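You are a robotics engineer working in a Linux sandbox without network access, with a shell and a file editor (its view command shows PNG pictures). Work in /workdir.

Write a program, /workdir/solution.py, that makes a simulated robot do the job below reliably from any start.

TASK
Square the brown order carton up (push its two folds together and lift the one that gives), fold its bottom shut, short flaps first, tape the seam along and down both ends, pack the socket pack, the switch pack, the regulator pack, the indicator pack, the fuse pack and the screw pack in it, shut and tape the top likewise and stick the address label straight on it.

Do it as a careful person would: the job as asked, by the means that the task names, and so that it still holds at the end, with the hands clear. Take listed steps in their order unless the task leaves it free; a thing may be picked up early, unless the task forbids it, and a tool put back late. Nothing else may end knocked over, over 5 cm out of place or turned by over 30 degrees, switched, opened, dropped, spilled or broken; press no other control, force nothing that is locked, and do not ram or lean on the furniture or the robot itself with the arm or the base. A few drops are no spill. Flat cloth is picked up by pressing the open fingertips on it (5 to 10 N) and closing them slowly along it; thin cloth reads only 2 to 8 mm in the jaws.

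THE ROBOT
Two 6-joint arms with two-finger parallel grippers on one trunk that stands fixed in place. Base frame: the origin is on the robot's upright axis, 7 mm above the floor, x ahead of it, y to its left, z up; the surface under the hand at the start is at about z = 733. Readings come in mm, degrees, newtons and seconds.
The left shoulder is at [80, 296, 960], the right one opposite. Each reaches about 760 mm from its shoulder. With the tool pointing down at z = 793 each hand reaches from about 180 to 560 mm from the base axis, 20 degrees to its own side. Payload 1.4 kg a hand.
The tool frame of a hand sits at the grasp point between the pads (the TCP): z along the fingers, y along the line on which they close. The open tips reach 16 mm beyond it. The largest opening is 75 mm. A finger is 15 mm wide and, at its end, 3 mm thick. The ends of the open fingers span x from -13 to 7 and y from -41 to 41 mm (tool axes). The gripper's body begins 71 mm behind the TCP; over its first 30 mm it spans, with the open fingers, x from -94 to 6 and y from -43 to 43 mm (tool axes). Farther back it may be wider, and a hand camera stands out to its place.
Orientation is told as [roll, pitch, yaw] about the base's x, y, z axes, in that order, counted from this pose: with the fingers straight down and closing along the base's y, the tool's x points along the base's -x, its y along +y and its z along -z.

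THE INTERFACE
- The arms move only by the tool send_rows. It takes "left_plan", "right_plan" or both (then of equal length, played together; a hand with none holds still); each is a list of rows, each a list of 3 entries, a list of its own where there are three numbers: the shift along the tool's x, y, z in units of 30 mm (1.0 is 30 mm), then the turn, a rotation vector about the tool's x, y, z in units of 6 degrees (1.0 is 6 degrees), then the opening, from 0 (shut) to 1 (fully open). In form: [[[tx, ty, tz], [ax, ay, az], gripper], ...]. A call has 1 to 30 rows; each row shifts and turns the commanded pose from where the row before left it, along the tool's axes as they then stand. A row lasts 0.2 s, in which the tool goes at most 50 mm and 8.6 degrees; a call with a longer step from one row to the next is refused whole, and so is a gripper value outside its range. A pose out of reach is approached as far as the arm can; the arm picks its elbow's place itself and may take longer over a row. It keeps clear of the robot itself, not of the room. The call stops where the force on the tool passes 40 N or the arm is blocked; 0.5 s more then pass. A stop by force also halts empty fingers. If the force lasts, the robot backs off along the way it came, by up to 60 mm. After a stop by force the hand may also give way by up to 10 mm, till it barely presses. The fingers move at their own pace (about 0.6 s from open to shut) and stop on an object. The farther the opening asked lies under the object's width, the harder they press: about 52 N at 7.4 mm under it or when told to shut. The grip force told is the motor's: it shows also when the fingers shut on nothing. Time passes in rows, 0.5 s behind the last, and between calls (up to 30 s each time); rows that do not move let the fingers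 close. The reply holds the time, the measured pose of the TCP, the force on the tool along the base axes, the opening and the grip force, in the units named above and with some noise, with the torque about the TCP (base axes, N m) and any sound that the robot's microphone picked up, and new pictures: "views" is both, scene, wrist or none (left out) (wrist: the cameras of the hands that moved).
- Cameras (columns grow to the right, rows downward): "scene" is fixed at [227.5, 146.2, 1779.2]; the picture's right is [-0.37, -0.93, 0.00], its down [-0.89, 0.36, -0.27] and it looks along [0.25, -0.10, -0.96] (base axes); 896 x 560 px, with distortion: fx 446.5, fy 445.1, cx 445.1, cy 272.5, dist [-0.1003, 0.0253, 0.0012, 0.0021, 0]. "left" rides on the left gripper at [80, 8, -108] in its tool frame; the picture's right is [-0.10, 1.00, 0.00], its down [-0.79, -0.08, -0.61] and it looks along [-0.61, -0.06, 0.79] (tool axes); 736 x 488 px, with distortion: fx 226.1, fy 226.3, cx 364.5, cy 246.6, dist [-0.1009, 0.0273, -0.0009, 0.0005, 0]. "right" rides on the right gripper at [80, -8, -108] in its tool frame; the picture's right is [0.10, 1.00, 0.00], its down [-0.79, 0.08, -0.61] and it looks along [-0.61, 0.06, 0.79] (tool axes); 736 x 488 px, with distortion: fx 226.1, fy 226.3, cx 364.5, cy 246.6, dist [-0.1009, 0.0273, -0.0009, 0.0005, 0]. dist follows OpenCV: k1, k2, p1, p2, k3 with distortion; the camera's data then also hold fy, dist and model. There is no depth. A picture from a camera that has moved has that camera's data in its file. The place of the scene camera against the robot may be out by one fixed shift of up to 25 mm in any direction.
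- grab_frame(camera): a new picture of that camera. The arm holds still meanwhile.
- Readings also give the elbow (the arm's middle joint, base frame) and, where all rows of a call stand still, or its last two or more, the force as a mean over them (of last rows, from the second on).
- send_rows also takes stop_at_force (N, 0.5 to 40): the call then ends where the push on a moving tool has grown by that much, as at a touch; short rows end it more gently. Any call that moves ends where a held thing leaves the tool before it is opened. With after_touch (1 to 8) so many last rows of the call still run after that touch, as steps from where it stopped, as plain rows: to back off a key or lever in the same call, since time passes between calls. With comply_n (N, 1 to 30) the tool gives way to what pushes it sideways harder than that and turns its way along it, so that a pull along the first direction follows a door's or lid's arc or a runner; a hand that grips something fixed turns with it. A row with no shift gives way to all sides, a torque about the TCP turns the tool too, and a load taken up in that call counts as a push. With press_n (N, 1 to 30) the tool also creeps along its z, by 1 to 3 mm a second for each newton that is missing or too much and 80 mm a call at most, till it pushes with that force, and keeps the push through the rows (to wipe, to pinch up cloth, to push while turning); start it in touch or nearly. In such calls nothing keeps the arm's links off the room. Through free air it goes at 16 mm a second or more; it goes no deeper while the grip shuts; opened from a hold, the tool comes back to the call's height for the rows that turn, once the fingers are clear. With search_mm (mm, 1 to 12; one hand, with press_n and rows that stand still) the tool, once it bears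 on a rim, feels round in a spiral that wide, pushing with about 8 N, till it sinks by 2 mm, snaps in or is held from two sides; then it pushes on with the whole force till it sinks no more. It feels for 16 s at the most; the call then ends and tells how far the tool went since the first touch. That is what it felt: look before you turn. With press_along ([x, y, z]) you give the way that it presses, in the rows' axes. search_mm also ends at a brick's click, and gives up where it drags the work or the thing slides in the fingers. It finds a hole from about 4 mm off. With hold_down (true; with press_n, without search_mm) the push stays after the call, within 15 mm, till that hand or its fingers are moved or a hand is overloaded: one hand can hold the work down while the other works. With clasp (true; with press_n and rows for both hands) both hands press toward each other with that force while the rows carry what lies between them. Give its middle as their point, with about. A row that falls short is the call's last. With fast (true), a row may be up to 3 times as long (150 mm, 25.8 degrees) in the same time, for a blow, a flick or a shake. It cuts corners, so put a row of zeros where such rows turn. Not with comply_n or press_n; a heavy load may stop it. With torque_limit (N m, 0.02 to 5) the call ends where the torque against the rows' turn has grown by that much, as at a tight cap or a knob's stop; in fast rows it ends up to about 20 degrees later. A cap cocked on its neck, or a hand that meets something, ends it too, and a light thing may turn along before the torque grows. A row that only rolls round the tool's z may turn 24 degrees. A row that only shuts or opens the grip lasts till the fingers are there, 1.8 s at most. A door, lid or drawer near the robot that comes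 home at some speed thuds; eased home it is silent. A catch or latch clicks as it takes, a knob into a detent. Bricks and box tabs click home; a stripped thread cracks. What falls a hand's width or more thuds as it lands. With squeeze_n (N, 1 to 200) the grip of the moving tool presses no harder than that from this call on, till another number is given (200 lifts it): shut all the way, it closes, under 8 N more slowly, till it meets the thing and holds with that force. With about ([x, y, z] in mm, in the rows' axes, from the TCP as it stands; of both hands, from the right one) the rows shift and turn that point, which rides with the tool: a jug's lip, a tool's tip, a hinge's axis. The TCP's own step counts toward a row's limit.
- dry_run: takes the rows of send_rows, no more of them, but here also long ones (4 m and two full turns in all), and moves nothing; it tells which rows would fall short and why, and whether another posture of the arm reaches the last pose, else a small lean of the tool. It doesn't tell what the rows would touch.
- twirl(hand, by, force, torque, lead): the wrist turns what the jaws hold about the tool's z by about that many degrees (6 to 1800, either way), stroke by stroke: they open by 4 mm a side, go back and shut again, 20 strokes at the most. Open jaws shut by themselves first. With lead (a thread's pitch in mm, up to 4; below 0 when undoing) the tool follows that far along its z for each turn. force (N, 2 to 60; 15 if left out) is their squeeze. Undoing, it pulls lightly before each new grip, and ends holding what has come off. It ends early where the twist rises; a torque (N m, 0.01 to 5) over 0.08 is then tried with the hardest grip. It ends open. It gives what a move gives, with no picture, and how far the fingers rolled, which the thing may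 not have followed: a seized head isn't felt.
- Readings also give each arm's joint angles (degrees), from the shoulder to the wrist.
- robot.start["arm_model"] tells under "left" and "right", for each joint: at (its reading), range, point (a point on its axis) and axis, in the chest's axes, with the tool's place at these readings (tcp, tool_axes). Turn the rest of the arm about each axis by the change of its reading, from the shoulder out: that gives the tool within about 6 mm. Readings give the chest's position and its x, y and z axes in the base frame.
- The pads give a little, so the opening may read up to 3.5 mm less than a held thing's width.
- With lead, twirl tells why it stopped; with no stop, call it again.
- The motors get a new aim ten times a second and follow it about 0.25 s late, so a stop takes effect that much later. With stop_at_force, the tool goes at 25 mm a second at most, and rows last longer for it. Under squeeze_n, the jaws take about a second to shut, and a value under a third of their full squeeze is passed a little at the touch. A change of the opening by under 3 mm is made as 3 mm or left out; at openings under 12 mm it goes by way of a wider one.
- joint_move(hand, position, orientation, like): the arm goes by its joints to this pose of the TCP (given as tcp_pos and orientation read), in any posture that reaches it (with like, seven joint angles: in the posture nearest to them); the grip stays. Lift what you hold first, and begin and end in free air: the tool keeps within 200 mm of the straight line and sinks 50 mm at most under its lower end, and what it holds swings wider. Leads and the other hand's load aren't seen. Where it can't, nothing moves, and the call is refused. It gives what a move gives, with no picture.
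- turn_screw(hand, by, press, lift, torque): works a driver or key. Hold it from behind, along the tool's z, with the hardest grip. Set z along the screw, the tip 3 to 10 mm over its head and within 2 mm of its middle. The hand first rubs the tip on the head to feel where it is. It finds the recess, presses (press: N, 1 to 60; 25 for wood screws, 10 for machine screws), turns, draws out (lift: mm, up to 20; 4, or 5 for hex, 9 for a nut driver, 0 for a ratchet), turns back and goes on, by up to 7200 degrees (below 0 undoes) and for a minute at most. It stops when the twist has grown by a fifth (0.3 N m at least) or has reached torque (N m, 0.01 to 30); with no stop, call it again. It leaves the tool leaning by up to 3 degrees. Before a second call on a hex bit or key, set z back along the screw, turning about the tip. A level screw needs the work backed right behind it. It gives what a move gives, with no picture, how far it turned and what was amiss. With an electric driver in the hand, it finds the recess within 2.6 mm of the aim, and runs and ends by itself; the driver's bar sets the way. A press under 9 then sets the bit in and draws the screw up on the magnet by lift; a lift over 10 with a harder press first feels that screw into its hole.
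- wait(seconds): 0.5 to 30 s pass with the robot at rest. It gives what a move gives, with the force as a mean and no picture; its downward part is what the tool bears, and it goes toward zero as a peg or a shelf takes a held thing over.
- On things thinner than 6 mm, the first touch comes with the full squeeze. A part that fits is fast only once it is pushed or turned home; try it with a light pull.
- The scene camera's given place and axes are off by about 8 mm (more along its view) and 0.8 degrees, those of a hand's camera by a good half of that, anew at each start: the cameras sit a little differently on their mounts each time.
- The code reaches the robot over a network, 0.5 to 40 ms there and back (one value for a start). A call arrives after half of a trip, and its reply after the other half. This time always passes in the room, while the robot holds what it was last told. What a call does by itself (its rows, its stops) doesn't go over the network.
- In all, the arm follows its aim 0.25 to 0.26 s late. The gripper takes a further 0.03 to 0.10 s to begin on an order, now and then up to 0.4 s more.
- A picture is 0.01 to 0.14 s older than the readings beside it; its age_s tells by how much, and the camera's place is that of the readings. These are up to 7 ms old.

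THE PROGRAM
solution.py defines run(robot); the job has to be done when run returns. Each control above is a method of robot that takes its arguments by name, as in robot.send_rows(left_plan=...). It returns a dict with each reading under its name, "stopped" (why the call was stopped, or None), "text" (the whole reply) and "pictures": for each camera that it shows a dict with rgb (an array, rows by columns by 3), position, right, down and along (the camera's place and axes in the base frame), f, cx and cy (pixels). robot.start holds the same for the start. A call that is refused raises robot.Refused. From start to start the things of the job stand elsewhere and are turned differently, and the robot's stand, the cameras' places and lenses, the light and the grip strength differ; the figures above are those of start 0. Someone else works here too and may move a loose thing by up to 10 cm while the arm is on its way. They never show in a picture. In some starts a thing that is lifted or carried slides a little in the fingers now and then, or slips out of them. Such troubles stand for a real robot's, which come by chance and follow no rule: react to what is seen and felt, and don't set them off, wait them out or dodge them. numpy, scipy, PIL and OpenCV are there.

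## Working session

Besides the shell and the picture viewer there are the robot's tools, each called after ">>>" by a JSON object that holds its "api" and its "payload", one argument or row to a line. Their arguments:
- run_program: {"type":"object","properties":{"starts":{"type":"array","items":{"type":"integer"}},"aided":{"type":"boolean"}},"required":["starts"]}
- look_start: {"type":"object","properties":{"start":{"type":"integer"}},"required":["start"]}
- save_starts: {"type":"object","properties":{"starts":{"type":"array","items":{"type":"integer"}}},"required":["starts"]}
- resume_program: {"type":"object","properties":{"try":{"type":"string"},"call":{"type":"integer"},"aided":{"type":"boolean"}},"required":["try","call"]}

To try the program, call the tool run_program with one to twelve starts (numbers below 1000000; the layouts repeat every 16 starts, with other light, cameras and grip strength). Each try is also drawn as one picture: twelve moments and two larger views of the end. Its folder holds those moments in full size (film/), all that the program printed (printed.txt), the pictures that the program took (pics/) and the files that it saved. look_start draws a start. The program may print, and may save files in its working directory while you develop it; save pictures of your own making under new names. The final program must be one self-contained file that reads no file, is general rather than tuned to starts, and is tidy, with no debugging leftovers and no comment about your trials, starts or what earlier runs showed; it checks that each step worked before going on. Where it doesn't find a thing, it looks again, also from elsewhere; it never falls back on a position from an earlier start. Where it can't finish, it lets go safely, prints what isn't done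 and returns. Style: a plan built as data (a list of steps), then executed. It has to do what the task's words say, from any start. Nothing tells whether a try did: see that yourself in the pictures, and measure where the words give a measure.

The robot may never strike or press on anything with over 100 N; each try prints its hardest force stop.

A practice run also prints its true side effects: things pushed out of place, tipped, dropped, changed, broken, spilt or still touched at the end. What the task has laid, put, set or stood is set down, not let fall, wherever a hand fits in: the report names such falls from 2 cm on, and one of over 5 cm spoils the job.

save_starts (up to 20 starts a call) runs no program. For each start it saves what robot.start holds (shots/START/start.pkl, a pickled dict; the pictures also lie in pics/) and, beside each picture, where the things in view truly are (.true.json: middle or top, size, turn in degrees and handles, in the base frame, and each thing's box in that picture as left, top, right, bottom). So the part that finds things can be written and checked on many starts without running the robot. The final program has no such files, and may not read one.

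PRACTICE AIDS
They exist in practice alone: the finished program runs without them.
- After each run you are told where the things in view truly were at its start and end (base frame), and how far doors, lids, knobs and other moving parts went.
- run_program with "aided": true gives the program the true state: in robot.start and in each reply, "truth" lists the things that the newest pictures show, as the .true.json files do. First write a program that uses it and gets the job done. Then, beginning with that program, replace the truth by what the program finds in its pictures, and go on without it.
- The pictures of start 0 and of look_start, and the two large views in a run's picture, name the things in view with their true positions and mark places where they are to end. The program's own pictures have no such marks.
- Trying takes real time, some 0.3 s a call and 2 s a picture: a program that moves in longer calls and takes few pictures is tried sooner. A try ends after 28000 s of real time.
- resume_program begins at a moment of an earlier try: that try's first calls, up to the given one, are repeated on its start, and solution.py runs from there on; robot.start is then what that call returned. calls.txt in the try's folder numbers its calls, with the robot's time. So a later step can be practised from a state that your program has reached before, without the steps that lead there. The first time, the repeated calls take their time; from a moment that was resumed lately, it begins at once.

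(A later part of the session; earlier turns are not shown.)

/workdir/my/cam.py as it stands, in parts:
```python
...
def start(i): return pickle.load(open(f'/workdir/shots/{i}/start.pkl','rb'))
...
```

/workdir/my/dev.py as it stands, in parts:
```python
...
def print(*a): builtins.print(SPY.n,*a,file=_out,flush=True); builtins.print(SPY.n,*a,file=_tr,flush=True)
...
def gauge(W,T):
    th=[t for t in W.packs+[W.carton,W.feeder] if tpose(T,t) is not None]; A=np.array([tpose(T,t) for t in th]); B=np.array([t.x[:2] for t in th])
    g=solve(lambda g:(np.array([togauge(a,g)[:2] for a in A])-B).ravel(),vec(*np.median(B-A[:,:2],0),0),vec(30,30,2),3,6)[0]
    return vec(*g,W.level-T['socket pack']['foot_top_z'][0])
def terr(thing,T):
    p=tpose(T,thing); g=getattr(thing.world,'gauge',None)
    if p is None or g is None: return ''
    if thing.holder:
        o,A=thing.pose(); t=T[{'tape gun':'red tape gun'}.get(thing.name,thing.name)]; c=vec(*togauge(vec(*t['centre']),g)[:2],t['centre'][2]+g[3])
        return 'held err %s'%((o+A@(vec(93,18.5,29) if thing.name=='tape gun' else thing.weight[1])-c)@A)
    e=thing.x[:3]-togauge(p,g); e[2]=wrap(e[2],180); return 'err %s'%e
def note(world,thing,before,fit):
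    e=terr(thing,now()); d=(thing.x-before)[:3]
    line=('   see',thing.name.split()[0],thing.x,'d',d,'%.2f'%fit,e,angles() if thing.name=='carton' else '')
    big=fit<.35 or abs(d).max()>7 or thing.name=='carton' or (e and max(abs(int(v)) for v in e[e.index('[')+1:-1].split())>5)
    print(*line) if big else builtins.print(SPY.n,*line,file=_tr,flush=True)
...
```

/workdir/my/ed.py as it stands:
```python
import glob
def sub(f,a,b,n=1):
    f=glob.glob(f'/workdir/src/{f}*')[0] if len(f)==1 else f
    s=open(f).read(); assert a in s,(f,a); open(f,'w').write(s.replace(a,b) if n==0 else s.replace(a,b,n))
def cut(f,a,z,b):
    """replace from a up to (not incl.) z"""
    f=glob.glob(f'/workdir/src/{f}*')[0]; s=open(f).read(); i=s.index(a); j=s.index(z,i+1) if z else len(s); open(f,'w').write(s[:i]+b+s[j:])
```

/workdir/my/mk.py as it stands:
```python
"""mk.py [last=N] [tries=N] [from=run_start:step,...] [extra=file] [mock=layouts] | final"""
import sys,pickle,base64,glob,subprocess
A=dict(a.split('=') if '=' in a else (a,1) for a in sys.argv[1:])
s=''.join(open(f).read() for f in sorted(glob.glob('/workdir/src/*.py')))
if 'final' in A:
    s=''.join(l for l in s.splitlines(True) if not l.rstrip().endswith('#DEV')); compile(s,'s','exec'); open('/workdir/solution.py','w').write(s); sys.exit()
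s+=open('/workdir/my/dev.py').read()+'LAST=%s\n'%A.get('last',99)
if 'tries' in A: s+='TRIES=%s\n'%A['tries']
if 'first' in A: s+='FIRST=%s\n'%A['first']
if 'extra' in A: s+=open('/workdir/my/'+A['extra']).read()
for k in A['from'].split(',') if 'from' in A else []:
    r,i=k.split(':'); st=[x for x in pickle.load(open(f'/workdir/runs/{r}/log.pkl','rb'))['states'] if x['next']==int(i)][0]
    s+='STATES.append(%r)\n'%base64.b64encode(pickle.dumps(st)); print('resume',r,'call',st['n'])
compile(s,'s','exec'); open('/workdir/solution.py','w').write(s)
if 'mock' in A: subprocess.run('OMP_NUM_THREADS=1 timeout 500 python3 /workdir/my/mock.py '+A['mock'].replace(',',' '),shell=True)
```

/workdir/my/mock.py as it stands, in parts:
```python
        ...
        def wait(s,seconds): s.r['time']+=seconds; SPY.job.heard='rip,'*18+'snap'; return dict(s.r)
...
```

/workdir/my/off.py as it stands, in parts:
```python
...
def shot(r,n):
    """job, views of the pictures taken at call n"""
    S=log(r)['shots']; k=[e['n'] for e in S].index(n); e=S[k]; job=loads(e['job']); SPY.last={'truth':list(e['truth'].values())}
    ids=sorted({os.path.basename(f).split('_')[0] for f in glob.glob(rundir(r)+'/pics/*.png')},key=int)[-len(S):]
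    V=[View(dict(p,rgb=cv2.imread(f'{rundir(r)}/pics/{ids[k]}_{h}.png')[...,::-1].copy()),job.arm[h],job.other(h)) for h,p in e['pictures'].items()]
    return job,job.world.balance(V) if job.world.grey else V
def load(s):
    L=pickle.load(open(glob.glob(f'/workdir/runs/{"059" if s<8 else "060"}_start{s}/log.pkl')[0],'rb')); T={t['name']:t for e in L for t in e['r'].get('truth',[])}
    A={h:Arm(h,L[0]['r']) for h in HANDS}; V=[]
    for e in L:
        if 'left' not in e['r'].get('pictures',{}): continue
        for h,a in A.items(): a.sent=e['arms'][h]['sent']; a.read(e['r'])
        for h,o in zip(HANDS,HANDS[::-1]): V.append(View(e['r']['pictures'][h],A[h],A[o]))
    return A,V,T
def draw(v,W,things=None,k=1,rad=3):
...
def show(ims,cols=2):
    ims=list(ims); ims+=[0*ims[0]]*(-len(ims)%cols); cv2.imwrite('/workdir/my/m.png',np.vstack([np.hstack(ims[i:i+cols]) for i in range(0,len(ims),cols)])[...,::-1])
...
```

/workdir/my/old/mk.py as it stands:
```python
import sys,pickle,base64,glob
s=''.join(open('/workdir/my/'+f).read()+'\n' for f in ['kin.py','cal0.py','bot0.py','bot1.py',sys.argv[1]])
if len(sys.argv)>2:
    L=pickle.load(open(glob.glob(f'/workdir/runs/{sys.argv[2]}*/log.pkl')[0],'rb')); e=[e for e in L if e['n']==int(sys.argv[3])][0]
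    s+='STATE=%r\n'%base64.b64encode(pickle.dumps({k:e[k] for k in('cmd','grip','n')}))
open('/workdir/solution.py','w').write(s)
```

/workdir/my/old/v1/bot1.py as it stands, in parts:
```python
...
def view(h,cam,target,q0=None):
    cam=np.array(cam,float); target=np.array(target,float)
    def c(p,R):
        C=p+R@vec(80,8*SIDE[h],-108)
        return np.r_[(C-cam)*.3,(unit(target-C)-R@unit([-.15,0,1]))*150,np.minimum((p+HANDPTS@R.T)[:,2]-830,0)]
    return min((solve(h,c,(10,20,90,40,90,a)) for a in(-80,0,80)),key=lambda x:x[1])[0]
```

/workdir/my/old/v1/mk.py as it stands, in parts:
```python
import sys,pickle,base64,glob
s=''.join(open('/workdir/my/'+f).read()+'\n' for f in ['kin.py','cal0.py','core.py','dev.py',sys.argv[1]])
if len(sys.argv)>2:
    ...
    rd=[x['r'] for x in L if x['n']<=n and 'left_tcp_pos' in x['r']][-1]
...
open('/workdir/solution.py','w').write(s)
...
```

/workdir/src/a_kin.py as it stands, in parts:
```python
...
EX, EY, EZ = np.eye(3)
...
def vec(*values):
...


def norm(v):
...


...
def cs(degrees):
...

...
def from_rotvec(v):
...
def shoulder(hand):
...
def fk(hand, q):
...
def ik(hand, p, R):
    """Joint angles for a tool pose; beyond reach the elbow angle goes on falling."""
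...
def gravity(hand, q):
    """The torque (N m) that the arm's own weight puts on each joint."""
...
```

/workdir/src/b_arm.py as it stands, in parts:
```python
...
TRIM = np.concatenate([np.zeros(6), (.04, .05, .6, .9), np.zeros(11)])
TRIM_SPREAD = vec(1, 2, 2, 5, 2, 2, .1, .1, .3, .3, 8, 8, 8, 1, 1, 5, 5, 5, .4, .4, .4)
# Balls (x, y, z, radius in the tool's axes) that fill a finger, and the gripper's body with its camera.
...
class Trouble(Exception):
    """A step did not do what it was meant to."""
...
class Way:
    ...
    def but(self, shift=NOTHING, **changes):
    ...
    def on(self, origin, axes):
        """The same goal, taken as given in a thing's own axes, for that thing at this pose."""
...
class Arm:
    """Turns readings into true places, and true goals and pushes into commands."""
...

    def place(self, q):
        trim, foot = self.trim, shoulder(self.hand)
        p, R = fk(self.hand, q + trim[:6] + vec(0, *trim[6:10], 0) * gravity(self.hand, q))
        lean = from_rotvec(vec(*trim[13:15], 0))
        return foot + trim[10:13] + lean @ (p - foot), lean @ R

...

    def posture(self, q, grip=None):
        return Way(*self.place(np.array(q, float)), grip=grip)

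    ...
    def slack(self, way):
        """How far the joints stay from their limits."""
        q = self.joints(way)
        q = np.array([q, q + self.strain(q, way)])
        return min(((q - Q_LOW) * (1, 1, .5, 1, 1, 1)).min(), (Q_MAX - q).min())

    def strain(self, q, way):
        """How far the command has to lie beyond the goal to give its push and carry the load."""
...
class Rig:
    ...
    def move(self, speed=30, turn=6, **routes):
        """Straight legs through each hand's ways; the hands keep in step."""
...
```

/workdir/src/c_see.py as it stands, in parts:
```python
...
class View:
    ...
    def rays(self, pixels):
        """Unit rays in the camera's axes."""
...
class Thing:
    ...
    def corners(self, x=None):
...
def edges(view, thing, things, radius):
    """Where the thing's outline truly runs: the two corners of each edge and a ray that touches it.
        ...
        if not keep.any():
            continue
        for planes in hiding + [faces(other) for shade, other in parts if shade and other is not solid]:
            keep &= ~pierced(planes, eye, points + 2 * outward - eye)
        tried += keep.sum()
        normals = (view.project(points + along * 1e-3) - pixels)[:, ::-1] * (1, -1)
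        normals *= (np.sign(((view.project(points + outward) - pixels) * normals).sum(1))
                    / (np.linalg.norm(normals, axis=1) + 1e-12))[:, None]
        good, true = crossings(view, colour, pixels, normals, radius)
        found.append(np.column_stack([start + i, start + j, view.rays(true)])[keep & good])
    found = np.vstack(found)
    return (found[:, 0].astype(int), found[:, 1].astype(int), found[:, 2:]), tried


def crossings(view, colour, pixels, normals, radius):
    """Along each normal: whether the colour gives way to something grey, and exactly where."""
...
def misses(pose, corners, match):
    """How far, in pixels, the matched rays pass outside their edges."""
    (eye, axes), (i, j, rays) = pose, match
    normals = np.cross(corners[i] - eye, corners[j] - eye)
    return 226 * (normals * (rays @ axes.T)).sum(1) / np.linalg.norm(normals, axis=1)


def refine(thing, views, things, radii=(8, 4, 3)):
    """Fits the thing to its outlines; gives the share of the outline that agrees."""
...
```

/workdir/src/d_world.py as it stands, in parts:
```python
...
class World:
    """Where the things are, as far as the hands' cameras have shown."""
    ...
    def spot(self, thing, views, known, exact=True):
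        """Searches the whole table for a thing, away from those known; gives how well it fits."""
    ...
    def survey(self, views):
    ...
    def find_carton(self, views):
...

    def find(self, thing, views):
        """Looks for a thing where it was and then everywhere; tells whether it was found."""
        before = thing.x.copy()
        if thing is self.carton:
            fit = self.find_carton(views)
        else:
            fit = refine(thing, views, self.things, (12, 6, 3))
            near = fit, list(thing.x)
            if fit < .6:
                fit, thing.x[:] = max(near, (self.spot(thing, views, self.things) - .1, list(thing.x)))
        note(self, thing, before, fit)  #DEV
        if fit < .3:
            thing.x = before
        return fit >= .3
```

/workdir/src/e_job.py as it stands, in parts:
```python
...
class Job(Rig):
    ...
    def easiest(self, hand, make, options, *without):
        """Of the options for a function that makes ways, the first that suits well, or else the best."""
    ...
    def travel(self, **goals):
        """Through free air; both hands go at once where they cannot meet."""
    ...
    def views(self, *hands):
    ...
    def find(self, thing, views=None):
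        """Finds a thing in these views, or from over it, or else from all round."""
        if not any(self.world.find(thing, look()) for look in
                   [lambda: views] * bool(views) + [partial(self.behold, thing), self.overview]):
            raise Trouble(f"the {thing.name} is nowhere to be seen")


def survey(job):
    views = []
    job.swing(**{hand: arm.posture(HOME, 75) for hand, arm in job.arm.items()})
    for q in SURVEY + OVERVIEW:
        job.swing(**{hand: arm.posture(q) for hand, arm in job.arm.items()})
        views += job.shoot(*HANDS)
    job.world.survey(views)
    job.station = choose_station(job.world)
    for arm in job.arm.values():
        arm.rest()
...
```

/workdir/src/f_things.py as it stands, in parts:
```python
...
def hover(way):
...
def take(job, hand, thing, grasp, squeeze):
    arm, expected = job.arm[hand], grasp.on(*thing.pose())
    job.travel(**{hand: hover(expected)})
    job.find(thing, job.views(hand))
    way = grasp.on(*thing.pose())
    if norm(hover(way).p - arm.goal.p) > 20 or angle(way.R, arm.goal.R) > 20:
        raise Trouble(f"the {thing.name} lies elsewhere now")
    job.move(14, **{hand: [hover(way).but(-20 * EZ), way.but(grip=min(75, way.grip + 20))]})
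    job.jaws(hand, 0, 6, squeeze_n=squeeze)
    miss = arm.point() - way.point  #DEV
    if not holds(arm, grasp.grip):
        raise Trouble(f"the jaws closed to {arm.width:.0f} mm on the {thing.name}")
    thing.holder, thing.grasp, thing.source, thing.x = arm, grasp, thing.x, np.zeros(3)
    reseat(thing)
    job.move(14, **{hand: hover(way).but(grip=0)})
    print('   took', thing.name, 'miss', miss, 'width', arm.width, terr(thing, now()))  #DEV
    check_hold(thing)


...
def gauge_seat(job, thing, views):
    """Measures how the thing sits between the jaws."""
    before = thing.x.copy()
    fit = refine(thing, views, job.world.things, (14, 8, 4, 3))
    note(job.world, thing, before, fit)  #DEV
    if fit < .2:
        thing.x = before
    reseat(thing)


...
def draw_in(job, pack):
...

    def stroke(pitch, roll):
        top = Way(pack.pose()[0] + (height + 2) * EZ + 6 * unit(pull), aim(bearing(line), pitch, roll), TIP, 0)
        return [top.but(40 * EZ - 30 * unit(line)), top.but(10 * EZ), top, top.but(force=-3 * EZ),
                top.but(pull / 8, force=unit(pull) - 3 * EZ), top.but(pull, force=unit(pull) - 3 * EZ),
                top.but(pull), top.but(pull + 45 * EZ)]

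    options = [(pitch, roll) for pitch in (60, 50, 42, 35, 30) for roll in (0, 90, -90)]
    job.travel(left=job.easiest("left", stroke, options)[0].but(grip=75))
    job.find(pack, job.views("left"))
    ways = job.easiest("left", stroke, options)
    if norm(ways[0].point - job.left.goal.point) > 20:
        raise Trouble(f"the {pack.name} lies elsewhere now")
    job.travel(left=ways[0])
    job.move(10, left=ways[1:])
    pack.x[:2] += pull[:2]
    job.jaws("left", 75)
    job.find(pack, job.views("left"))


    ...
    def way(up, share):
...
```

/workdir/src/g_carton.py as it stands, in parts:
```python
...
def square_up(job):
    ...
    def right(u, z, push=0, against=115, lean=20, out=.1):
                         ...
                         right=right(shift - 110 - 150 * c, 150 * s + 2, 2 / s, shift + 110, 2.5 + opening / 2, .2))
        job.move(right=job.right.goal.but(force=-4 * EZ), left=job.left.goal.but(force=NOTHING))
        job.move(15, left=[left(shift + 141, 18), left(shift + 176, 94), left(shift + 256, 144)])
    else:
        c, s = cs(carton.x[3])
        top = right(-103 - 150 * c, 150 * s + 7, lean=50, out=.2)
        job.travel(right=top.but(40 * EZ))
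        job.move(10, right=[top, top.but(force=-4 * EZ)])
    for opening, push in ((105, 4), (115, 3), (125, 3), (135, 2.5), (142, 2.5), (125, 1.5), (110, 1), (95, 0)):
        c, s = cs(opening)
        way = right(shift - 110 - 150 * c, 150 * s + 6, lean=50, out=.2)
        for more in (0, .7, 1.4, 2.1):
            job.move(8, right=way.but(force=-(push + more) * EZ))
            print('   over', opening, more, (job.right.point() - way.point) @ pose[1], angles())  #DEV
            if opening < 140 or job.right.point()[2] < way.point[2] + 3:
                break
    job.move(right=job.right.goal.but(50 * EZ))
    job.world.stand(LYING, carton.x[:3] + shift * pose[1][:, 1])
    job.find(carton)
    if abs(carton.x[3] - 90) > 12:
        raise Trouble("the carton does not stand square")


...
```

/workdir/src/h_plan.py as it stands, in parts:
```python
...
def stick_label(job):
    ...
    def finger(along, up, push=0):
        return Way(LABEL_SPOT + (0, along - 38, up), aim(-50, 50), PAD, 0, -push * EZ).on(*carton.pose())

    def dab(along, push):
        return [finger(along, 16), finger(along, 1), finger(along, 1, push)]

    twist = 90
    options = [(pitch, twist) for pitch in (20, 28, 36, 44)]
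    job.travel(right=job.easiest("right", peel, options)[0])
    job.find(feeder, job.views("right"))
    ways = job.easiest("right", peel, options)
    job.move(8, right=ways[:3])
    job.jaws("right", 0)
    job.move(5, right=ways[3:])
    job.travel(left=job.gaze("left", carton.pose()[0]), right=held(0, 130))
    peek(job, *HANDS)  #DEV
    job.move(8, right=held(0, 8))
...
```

```bash
cd /workdir/my; python3 - <<'E'
from ed import *
cut('b','    def place(self, q):','    def posture(','''    def made_up(self, q, p, R, sense):
        """The robot makes up for a wrist offset by a shift of the tool, as far as a small change of the joints can."""
        change = ik(self.hand, p + sense * 3.6 * self.trim[3] * EX, R) - q
        return q + change / max(1, abs(change).max() / 7.8)

    def place(self, q):
        trim, foot = self.trim, shoulder(self.hand)
        q = q + trim[:6] + vec(0, *trim[6:10], 0) * gravity(self.hand, q)
        p, R = fk(self.hand, self.made_up(q, *fk(self.hand, q), 1))
        lean = from_rotvec(vec(*trim[13:15], 0))
        return foot + trim[10:13] + lean @ (p - foot), lean @ R

    def joints(self, way):
        trim, foot = self.trim, shoulder(self.hand)
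        lean = from_rotvec(vec(*trim[13:15], 0))
        pose = foot + lean.T @ (way.p - foot - trim[10:13]), lean.T @ way.R
        q = self.made_up(ik(self.hand, *pose), *pose, -1) - trim[:6]
        return q - vec(0, *trim[6:10], 0) * gravity(self.hand, q)

''')
E
cat > t4.py <<'E'
from off import *
import off
for s in map(int,sys.argv[1:]):
    t0=time.time(); A,V,T=load(s); W=World(A); fits,r=W.survey(V); W.gauge=gauge(W,T)
    print(s,'%ds %.2f'%(time.time()-t0,np.median(abs(r))),W.gauge,max(abs(int(v)) for t in W.things for v in terr(t,T)[5:-1].split()),*[f'{a.trim[:6]}{a.trim[10:13]}' for a in A.values()],flush=True)
    pickle.dump((W.level,[t.x for t in W.things],[a.trim for a in A.values()],W.board.x,W.corner),open(f'/tmp/cal{s}.pkl','wb'))
E
export OMP_NUM_THREADS=1; (timeout 550 python3 t4.py 0 1 2 3 4 5 6 7 >/tmp/a 2>&1 & timeout 550 python3 t4.py 8 9 10 11 12 13 14 15 >/tmp/b 2>&1; wait); cat /tmp/a /tmp/b; python3 -c "
import pickle;s=pickle.load(open('/workdir/shots/5/start.pkl','rb'));m=s['arm_model']['right'];print([ (k,[j.get('range') for j in v]) for k,v in m.items() if isinstance(v,list) and isinstance(v[0],dict)])"
```

```text
0 24s 0.33 [-3 3 0 -0] 2 [-1 -0 1 0 -2 -2][1 2 -2] [-0 -0 0 -5 -2 2][-1 -1 2]
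1 24s 0.31 [-5 3 0 2] 1 [-0 0 0 -2 0 0][-2 1 3] [-0 -0 0 4 -2 1][2 -1 -3]
2 24s 0.30 [-2 1 0 1] 1 [0 0 0 2 0 -1][1 -0 -1] [0 -0 0 -2 0 -2][-1 0 2]
3 24s 0.27 [-2 1 -0 2] 3 [-0 0 -0 2 -1 -1][1 2 1] [-0 -0 -0 1 -1 3][-1 -2 -1]
4 23s 0.32 [-5 1 -0 5] 2 [-0 -0 0 4 -2 -8][0 1 -2] [-0 -0 1 1 1 6][-1 -0 2]
5 24s 0.31 [-2 4 0 0] 2 [1 0 1 2 2 -1][0 3 -2] [0 -1 1 -7 -0 1][-1 -2 2]
6 24s 0.32 [-5 -1 0 0] 2 [0 -0 1 0 1 9][-1 3 -2] [0 0 0 -1 -0 0][0 -3 2]
7 25s 0.34 [-4 2 0 4] 3 [0 0 0 1 1 -4][-2 -2 -0] [-0 0 0 1 -1 -2][1 2 1]
8 24s 0.31 [-3 -3 -0 2] 2 [-0 0 1 2 -1 1][2 -1 -2] [0 0 0 -0 1 -3][-2 2 3]
9 24s 0.28 [-5 7 2 3] 3 [-2 -0 -0 4 -0 2][-7 -3 -3] [2 -0 1 -7 2 -3][8 1 3]
10 25s 0.32 [-2 -1 -0 2] 2 [-0 0 0 0 -1 -1][2 2 -2] [0 0 0 -5 1 4][-2 -1 2]
11 25s 0.34 [-4 2 -0 3] 48 [-0 -1 0 1 -1 1][-1 3 1] [-0 -1 1 0 -2 0][1 -2 -1]
12 23s 0.34 [-1 -5 -0 2] 5 [-0 -1 0 -2 -3 -2][3 -1 1] [0 0 -0 -1 2 1][-4 1 -1]
13 24s 0.34 [-3 3 0 1] 2 [-0 -0 1 0 -1 -2][1 1 -1] [-0 -0 -0 -3 -2 0][-1 -1 1]
14 25s 0.34 [-3 1 0 -0] 2 [1 0 0 1 3 1][-1 -2 -1] [1 -0 0 -2 1 -3][0 2 2]
15 24s 0.29 [-6 -3 0 3] 5 [-0 0 0 3 -2 0][-1 1 -4] [-0 0 1 -1 -1 -1][0 -1 4]
[]
```

```bash
cd /workdir/my; python3 - <<'E'
from ed import *
sub('b','vec(1, 2, 2, 5, 2, 2, .1, .1, .3, .3, 8, 8, 8,','vec(1, 1, 1, 5, 2, 4, .1, .1, .3, .3, 4, 4, 4,')
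E
cat > t8.py <<'E'
from off import *
s=11
A,V,T=load(s); W=World(A); fits,r=W.survey(V); W.gauge=gauge(W,T)
for t in W.things: print(t.name,t.x,terr(t,T),'%.2f'%fits.get(t,0))
print(W.corner,W.board.x)
show([draw(V[i],W,rad=0) for i in (-2,-4)],2)
E
python3 t8.py;  python3 -c "
import pickle;s=pickle.load(open('/workdir/shots/5/start.pkl','rb'));m=s['arm_model']['right'];print(str(m)[:900])"
```

```text
carton [530 242 0 2] err [0 -0 -1] 0.00
tape gun [526 -160 20] err [1 1 1] 0.72
label feeder [721 -304 -20] err [-0 -0 0] 0.82
socket pack [503 567 85] err [1 1 -1] 0.82
switch pack [378 609 7] err [-1 -1 -1] 0.47
regulator pack [669 586 17] err [1 2 -0] 0.80
indicator pack [363 399 24] err [-0 -0 -0] 0.82
fuse pack [396 499 -8] err [-0 0 1] 0.71
screw pack [713 487 -84] err [-1 -1 -1] 0.74
[248 812 7] [788 228 9]
{'at': [49.64, 27.65, 0.0, 72.42, 79.65, 89.83, 49.01], 'range': [[-148.0, 173.0], [-88.0, 118.0], [0.0, 0.0], [2.0, 175.0], [-88.0, 88.0], [2.0, 178.0], [-118.0, 118.0]], 'point': [[60.0, -300.0, -40.9], [72.9, -284.7, 0.0], [72.9, -284.7, 0.0], [152.3, -191.4, 233.9], [315.3, 0.4, 250.1], [341.1, 30.8, 176.3], [315.6, 0.9, 140.8]], 'axis': [[0.0, 0.0, 1.0], [-0.762, 0.6476, 0.0], [0.0, 0.0, 0.0], [-0.762, 0.6476, 0.0], [-0.762, 0.6476, 0.0], [-0.6476, -0.7619, -0.005], [0.0009, 0.0058, -1.0]], 'slides': [False, False, False, False, False, False, False], 'tcp': [271.7, 1.1, 9.8], 'tool_axes': [[-0.9999, -0.011, -0.001], [-0.011, 0.9999, 0.0058], [0.0009, 0.0058, -1.0]]}
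```

View /workdir/my/m.png

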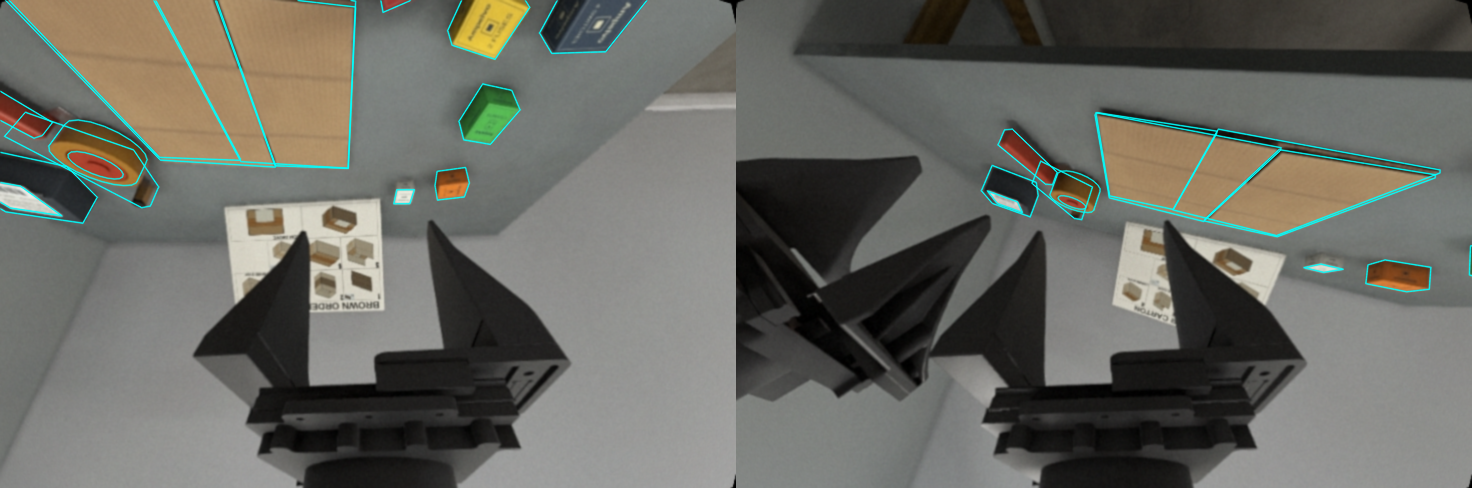

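```bash
cd /workdir/my; python3 - <<'E'
from ed import *
sub('b','q = np.array([q, q + self.strain(q, way)])','q = np.array([q, q + self.strain(q, way), q + self.trim[:6]])')
E
cat old/v1/e12.py; grep -n -A12 '== 6' /workdir/runs/062_start13/out.txt | cut -c1-200; ls /workdir/runs/062_start13/film
```

```text
def clasp_way(hand,M,C,f=0,gap=0,beta=12,up=0,t=10,g=.7):
    s=SIDE[hand]; X,Y,Z=C.T; c,n=cs(t); e=Y*c-Z*n; cb,sb=cs(beta)
    return Way(M-s*(113.5+gap)*X+up*Z,tool(s*X*cb+e*sb,-e),(5,0,15),g,s*f*X)
def main(b):
    K=lambda M,a,f=7,gap=0:{h:clasp_way(h,M,rot(-X,a)@C,f,gap) for h in HANDS}
    O,C=carton(b); X=C[:,0]; M=O+78.5*EZ
    b.swing(**K(M+EZ*120,0,0,40))
    b.move(**K(M,0,0,30)); b.move(8,**K(M,0,0,-2)); b.move(**K(M,0)); b.show('clasp')
    H=lambda a:734+78.5*cs(a)[0]+128.5*cs(a)[1]
    b.move(10,**K(M+EZ*20,0)); b.angles()
    M0=M; C=rot(EZ,-90); X=C[:,0]
    for a in(10,20,35,50,70,90):
        M=M0+(vec(430,0,0)-M0)*a/90; M[2]=H(a)+18
        b.move(10,4,**K(M,a)); b.angles()
    b.show('turned'); b.pic()
    b.move(5,**K(M-EZ*18,90)); b.angles(); b.move(**K(M-EZ*18,90,0)); b.move(8,**K(M-EZ*18,90,0,30)); b.pic(); b.angles()
39:113 == 6 stand the carton bottom up t237 real 249
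40-115    span 231 lw90
41-121    see carton [389 -19 -1 87 58 60 93 94] d [-36 -32 -1] 0.15 err [-127 -37 0] lw64
42-127    see carton [424 23 -16 106 56 40 71 12] d [-1 10 -16] 0.17  
43-127 stand the carton bottom up: the carton is nowhere to be seen
44-137    see carton [400 -1 -5 94 71 68 94 93] d [-25 -14 -5] 0.10  
45-137 == 7 set the carton for the bottom flaps t289 real 293
46-137 == 8 fold the short bottom flaps t289 real 293
47-153    held [0 1] [149 149] lw57
48-157    see carton [399 -8 -20 66 90 29 92 -12] d [-26 -21 -20] 0.10 err [-117 -26 -19] lw57
49-163    see carton [414 19 -5 95 86 82 71 9] d [-11 7 -5] 0.19  
50-163 fold the short bottom flaps: the carton is nowhere to be seen
51-173    see carton [405 -12 -11 62 90 67 94 90] d [-20 -24 -11] 0.15  
00_0s.png
01_19s.png
02_44s.png
03_90s.png
04_108s.png
05_133s.png
06_173s.png
07_205s.png
08_244s.png
09_283s.png
10_381s.png
11_463s.png
```

```bash
cd /workdir/runs; head -38 062_start13/out.txt | cut -c1-170; head -60 062_start0/out.txt | cut -c1-170
```

```text
0 == 0 survey the table t0 real 0
29   gauge [3 6 1 4] corner [244 775 3] station [425 13 0] [0 -0 -0] [2 1 1] [-0 -1 0] [-0 1 -0] [0 -0 0] [-0 0 0] [-0 1 1] [1 0 1] [-1 -0 1]
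29 == 1 move the tape gun aside t48 real 91
29   park [404 -373 252]
34    took tape gun miss [0 0 3] width 21.9 held err [1 -1 4]
37    see tape [-0 2 -3] d [-0 2 -3] 0.30 held err [0 2 -0] 
38    down [-2 0 2] held err [-2 4 0]
42 == 2 move the packs aside t98 real 127
42   stage socket pack [436 351 42] [438 640 42]
47    took socket pack miss [-0 -1 -0] width 49.0 held err [0 2 -1]
50    down [1 1 2] held err [1 -2 -1]
53 == 3 slide the flat carton to the middle t118 real 145
55    see carton [491 126 22 2] d [0 0 -0] 0.83 err [1 -0 -0] lw2
60    see carton [443 90 8 1] d [18 7 8] 0.82 err [0 -1 -0] lw2
65    see carton [435 84 3 1] d [10 1 3] 0.82 err [1 -1 -0] lw2
65 == 4 bring the packs within reach t152 real 170
65   draw fuse pack [713 106 -73]
71   stage fuse pack [623 162 -74] [352 701 54]
76    took fuse pack miss [4 -0 6] width 46.9 held err [2 6 5]
79    down [3 2 2] held err [1 1 -2]
82 == 5 square the carton up t189 real 200
84    see carton [436 82 4 1] d [0 -2 0] 0.77 err [1 -3 0] lw2
89    push 9 370.3 370.2 lw2
90    push 12 370.3 371.1 lw2
91    push 15 370.3 371.0 lw2
92    push 18 370.3 360.5 lw28
100    over 105 0 [1 -0 3] lw102
101    over 115 0 [1 0 5] lw112
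102    over 125 0 [-1 3 5] lw123
103    over 135 0 [-1 -5 -7] lw134
104    over 142 0 [3 -4 6] lw135
105    over 142 0.7 [3 -4 6] lw135
106    over 142 1.4 [3 -4 5] lw135
107    over 142 2.1 [3 -4 6] lw135
108    over 125 0 [-4 -6 -14] lw117
109    over 110 0 [-2 -3 -10] lw100
110    over 95 0 [-1 -1 -3] lw88
113    see carton [444 51 3 88] d [5 34 -0] 0.76 err [0 -0 -0] lw88
0 == 0 survey the table t0 real 0
29   gauge [5 6 1 3] corner [255 676 -2] station [425 10 0] [0 -1 -0] [2 1 0] [-0 -0 -1] [0 1 -1] [-0 0 0] [-0 -0 -1] [-0 1 0] [0 0 1] [-0 -1 -0]
29 == 1 move the tape gun aside t48 real 87
29   park [580 -300 288]
31    see tape [366 -292 -17] d [0 1 0] 0.32 err [2 2 0] 
34    took tape gun miss [1 -1 0] width 21.8 held err [-0 2 -0]
36    see tape [0 2 -1] d [0 2 -1] 0.27 held err [-8 -3 9] 
37    down [2 -1 8] held err [-3 -2 7]
41    see tape [582 -299 -73] d [-1 2 -0] 0.21 err [-4 4 -0] 
43 == 2 move the packs aside t101 real 128
43   stage switch pack [335 284 19] [551 431 15]
48    took switch pack miss [-2 1 -2] width 49.1 held err [0 1 -2]
51    down [1 -0 1] held err [1 2 0]
54   stage regulator pack [339 194 -93] [523 536 -63]
59    took regulator pack miss [-0 0 -1] width 58.9 held err [0 1 -0]
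62    down [-0 2 -1] held err [3 1 -1]
65   stage indicator pack [409 383 73] [417 589 -51]
70    took indicator pack miss [-2 0 -1] width 58.8 held err [-2 -1 -0]
73    down [2 2 2] held err [1 1 -1]
76   stage screw pack [502 309 82] [580 300 0]
81    took screw pack miss [1 -0 -2] width 39.3 held err [-1 -1 -2]
83    see screw [1 0 -0] d [1 0 -0] 0.16 held err [0 -3 -1] 
84    down [1 -0 1] held err [1 -2 -1]
87   stage fuse pack [545 173 13] [463 431 -72]
92    took fuse pack miss [6 -2 4] width 59.4 held err [6 -2 4]
95    down [2 1 -1] held err [4 1 -2]
98 == 3 slide the flat carton to the middle t210 real 226
100    see carton [378 18 -8 2] d [0 -0 -0] 0.82 err [0 -1 -0] lw2
105    see carton [423 74 1 2] d [-2 -6 1] 0.81 err [1 -1 0] lw2
105 == 4 bring the packs within reach t229 real 241
105   stage socket pack [686 291 1] [386 488 -60]
110    took socket pack miss [2 -0 3] width 60.9 held err [5 -2 4]
113    down [1 2 -0] held err [2 -0 -0]
116 == 5 square the carton up t250 real 260
118    see carton [423 72 1 2] d [1 -1 -0] 0.77 err [2 -2 0] lw2
123    push 9 370.4 370.3 lw2
124    push 12 370.4 370.3 lw2
125    push 15 370.4 370.4 lw7
126    push 18 370.4 361.0 lw28
134    over 105 0 [0 0 3] lw101
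135    over 115 0 [-0 1 4] lw112
136    over 125 0 [-1 4 5] lw122
137    over 135 0 [-1 -3 -4] lw134
138    over 142 0 [5 -1 8] lw135
139    over 142 0.7 [5 -1 8] lw135
140    over 142 1.4 [5 -1 8] lw135
141    over 142 2.1 [5 -1 8] lw135
142    over 125 0 [-6 -6 -15] lw117
143    over 110 0 [-5 -4 -11] lw100
144    over 95 0 [-1 1 -4] lw87
147    see carton [430 39 2 87] d [5 31 1] 0.77 err [0 -0 -0] lw87
147 == 6 stand the carton bottom up t295 real 305
149    span 231 lw89
155    see carton [384 -7 -20 68 60 22 46 -10] d [-41 -17 -20] 0.10 err [-121 -16 -17] lw62
161    see carton [395 14 -8 98 39 48 -12 78] d [-30 4 -8] 0.19  
161 stand the carton bottom up: the carton is nowhere to be seen
171    see carton [395 -8 -20 73 79 24 87 -7] d [-30 -18 -20] 0.08  
171 == 7 set the carton for the bottom flaps t346 real 348
171 == 8 fold the short bottom flaps t346 real 348
187    held [0 0] [151 152] lw55
```

```bash
cd /workdir/my; cat > t8.py <<'E'
from off import *
import off
Arm.made_up=lambda s,q,*a:q
ims=[]
for n,k in ((31,1),(36,1),(41,1),(83,8)):
    job,V=shot('062_start0',n); W=job.world; t=W.things[k]
    f=refine(t,V,W.things); m,tr=edges(V[0],t,W.things,3); print(f,len(m[0]),tr,np.round(10*misses(V[0].pose(),t.corners(),m)))
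    ims.append(draw(V[0],W,[t],2)[0:600,370:1100])
show(ims,2)
E
python3 t8.py
```

```text
0.33702035410655873 30 52 [5 4 3 3 4 1 1 -20 -1 15 11 -0 3 4 4 8 11 8 12 26 25 9 3 2 8 9 12 13 14 18]
0.27235048173234394 8 14 [-4 -1 -1 3 2 0 -0 -3]
0.22021933930799775 13 44 [7 -4 3 3 3 2 -0 -2 -1 -2 5 2 2]
0.1646685516657339 5 9 [38 1 -4 1 0]
```

View /workdir/my/m.png

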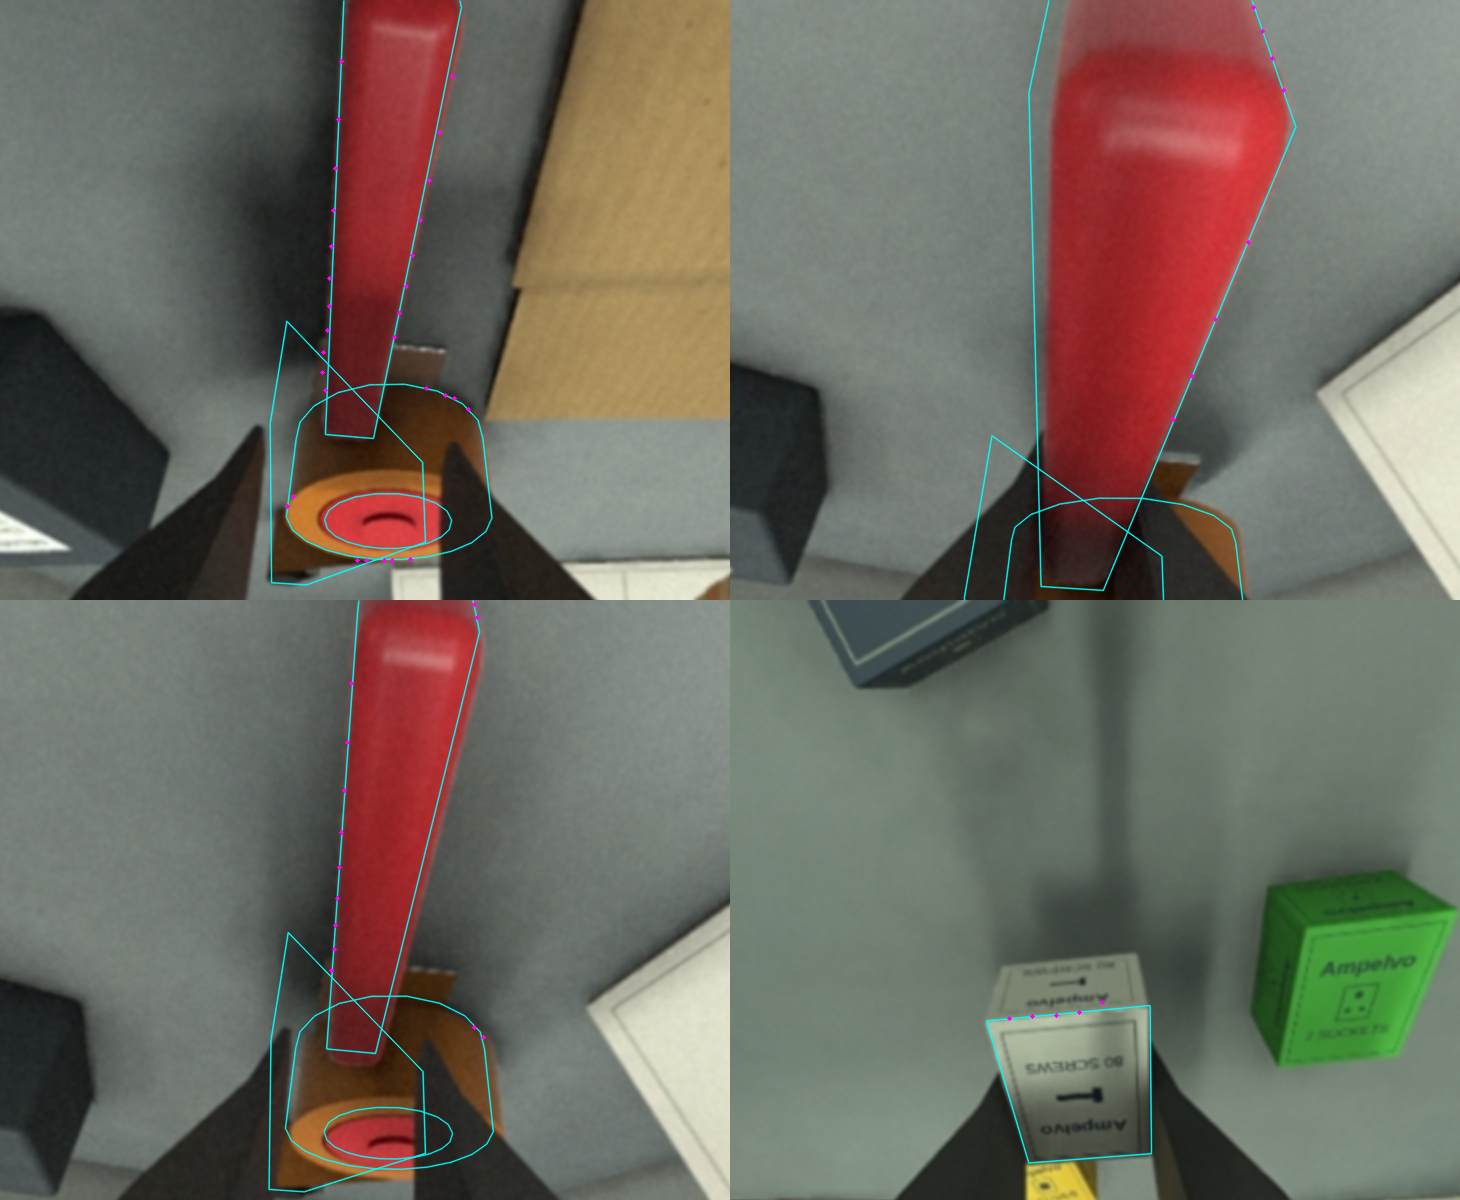

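```bash
cd /workdir/my; python3 - <<'E'
from ed import *
sub('c','''        good, true = crossings(view, colour, pixels, normals, radius)
        found.append(np.column_stack([start + i, start + j, view.rays(true)])[keep & good])''','''        scale = np.clip(np.linalg.norm(points - eye, axis=1, keepdims=True) / 226, .25, 1)
        good, true = crossings(view, colour, pixels, normals, round(radius / scale[keep].mean()))
        found.append(np.column_stack([start + i, start + j, scale * view.rays(true)])[keep & good])''')
sub('c','"""How far, in pixels, the matched rays pass outside their edges."""','"""How far the matched rays pass outside their edges: in pixels or, from close by, in millimetres."""')
cut('d','    def find(self, thing, views):',None,'''    def find(self, thing, views, anywhere=True):
        """Looks for a thing where it was and then everywhere; tells whether it was found."""
        before = thing.x.copy()
        if thing is self.carton:
            fit = self.find_carton(views)
        else:
            fit = refine(thing, views, self.things, (12, 6, 3))
            near = fit, list(thing.x)
            if fit < .6 and anywhere:
                fit, thing.x[:] = max(near, (self.spot(thing, views, self.things) - .1, list(thing.x)))
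        note(self, thing, before, fit)  #DEV
        found = fit >= .3 and (anywhere or abs(thing.x - before)[:3].max() < 12)
        if not found:
            thing.x = before
        return found
''')
sub('e','''            raise Trouble(f"the {thing.name} is nowhere to be seen")
''','''            raise Trouble(f"the {thing.name} is nowhere to be seen")

    def approach(self, thing, hand, way):
        """Goes to a pose beside a thing and makes sure that the thing is still there."""
        before = thing.x.copy()
        self.travel(**{hand: way})
        if not self.world.find(thing, self.views(hand), False):
            self.find(thing)
            if abs(thing.x - before).max() > 15:
                raise Trouble(f"the {thing.name} lies elsewhere now")
            self.travel(**{hand: way})
''')
cut('f','    arm, expected = job.arm[hand], grasp.on','    job.move(14, **{hand: [hover(way).but(-20','''    arm = job.arm[hand]
    job.approach(thing, hand, hover(grasp.on(*thing.pose())))
    way = grasp.on(*thing.pose())
''')
cut('f','    job.travel(left=job.easiest("left", stroke, options)[0].but(grip=75))','    job.travel(left=ways[0])','''    job.approach(pack, "left", job.easiest("left", stroke, options)[0].but(grip=75))
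    ways = job.easiest("left", stroke, options)
''')
sub('f','if fit < .2:','if fit < .15:')
cut('h','    job.travel(right=job.easiest("right", peel, options)[0])','    ways = job.easiest','''    job.approach(feeder, "right", job.easiest("right", peel, options)[0])
''')
cut('g','    for opening, push in ((105, 4)','    job.move(right=job.right.goal.but(50 * EZ))','''    for opening, push in ((105, 4), (115, 3), (125, 3), (137, 3), (125, 1.5), (110, 1), (95, 0)):
        c, s = cs(opening)
        job.move(8, right=right(shift - 110 - 150 * c, 150 * s + 6, lean=50, out=.2).but(force=-push * EZ))
        if opening > 135:
            job.wait(6)
''')
sub('g','carton.x[:3] + shift * pose[1][:, 1]','carton.x[:3] + shift / 2 * pose[1][:, 1]')
E
python3 mk.py last=5 tries=2 mock=0
```

```text
--- layout 0
1   park [580 -300 288]
1   !route right 3 (0, 1) [55, 4] [587 -322 822]
end == end t238 real 2
```

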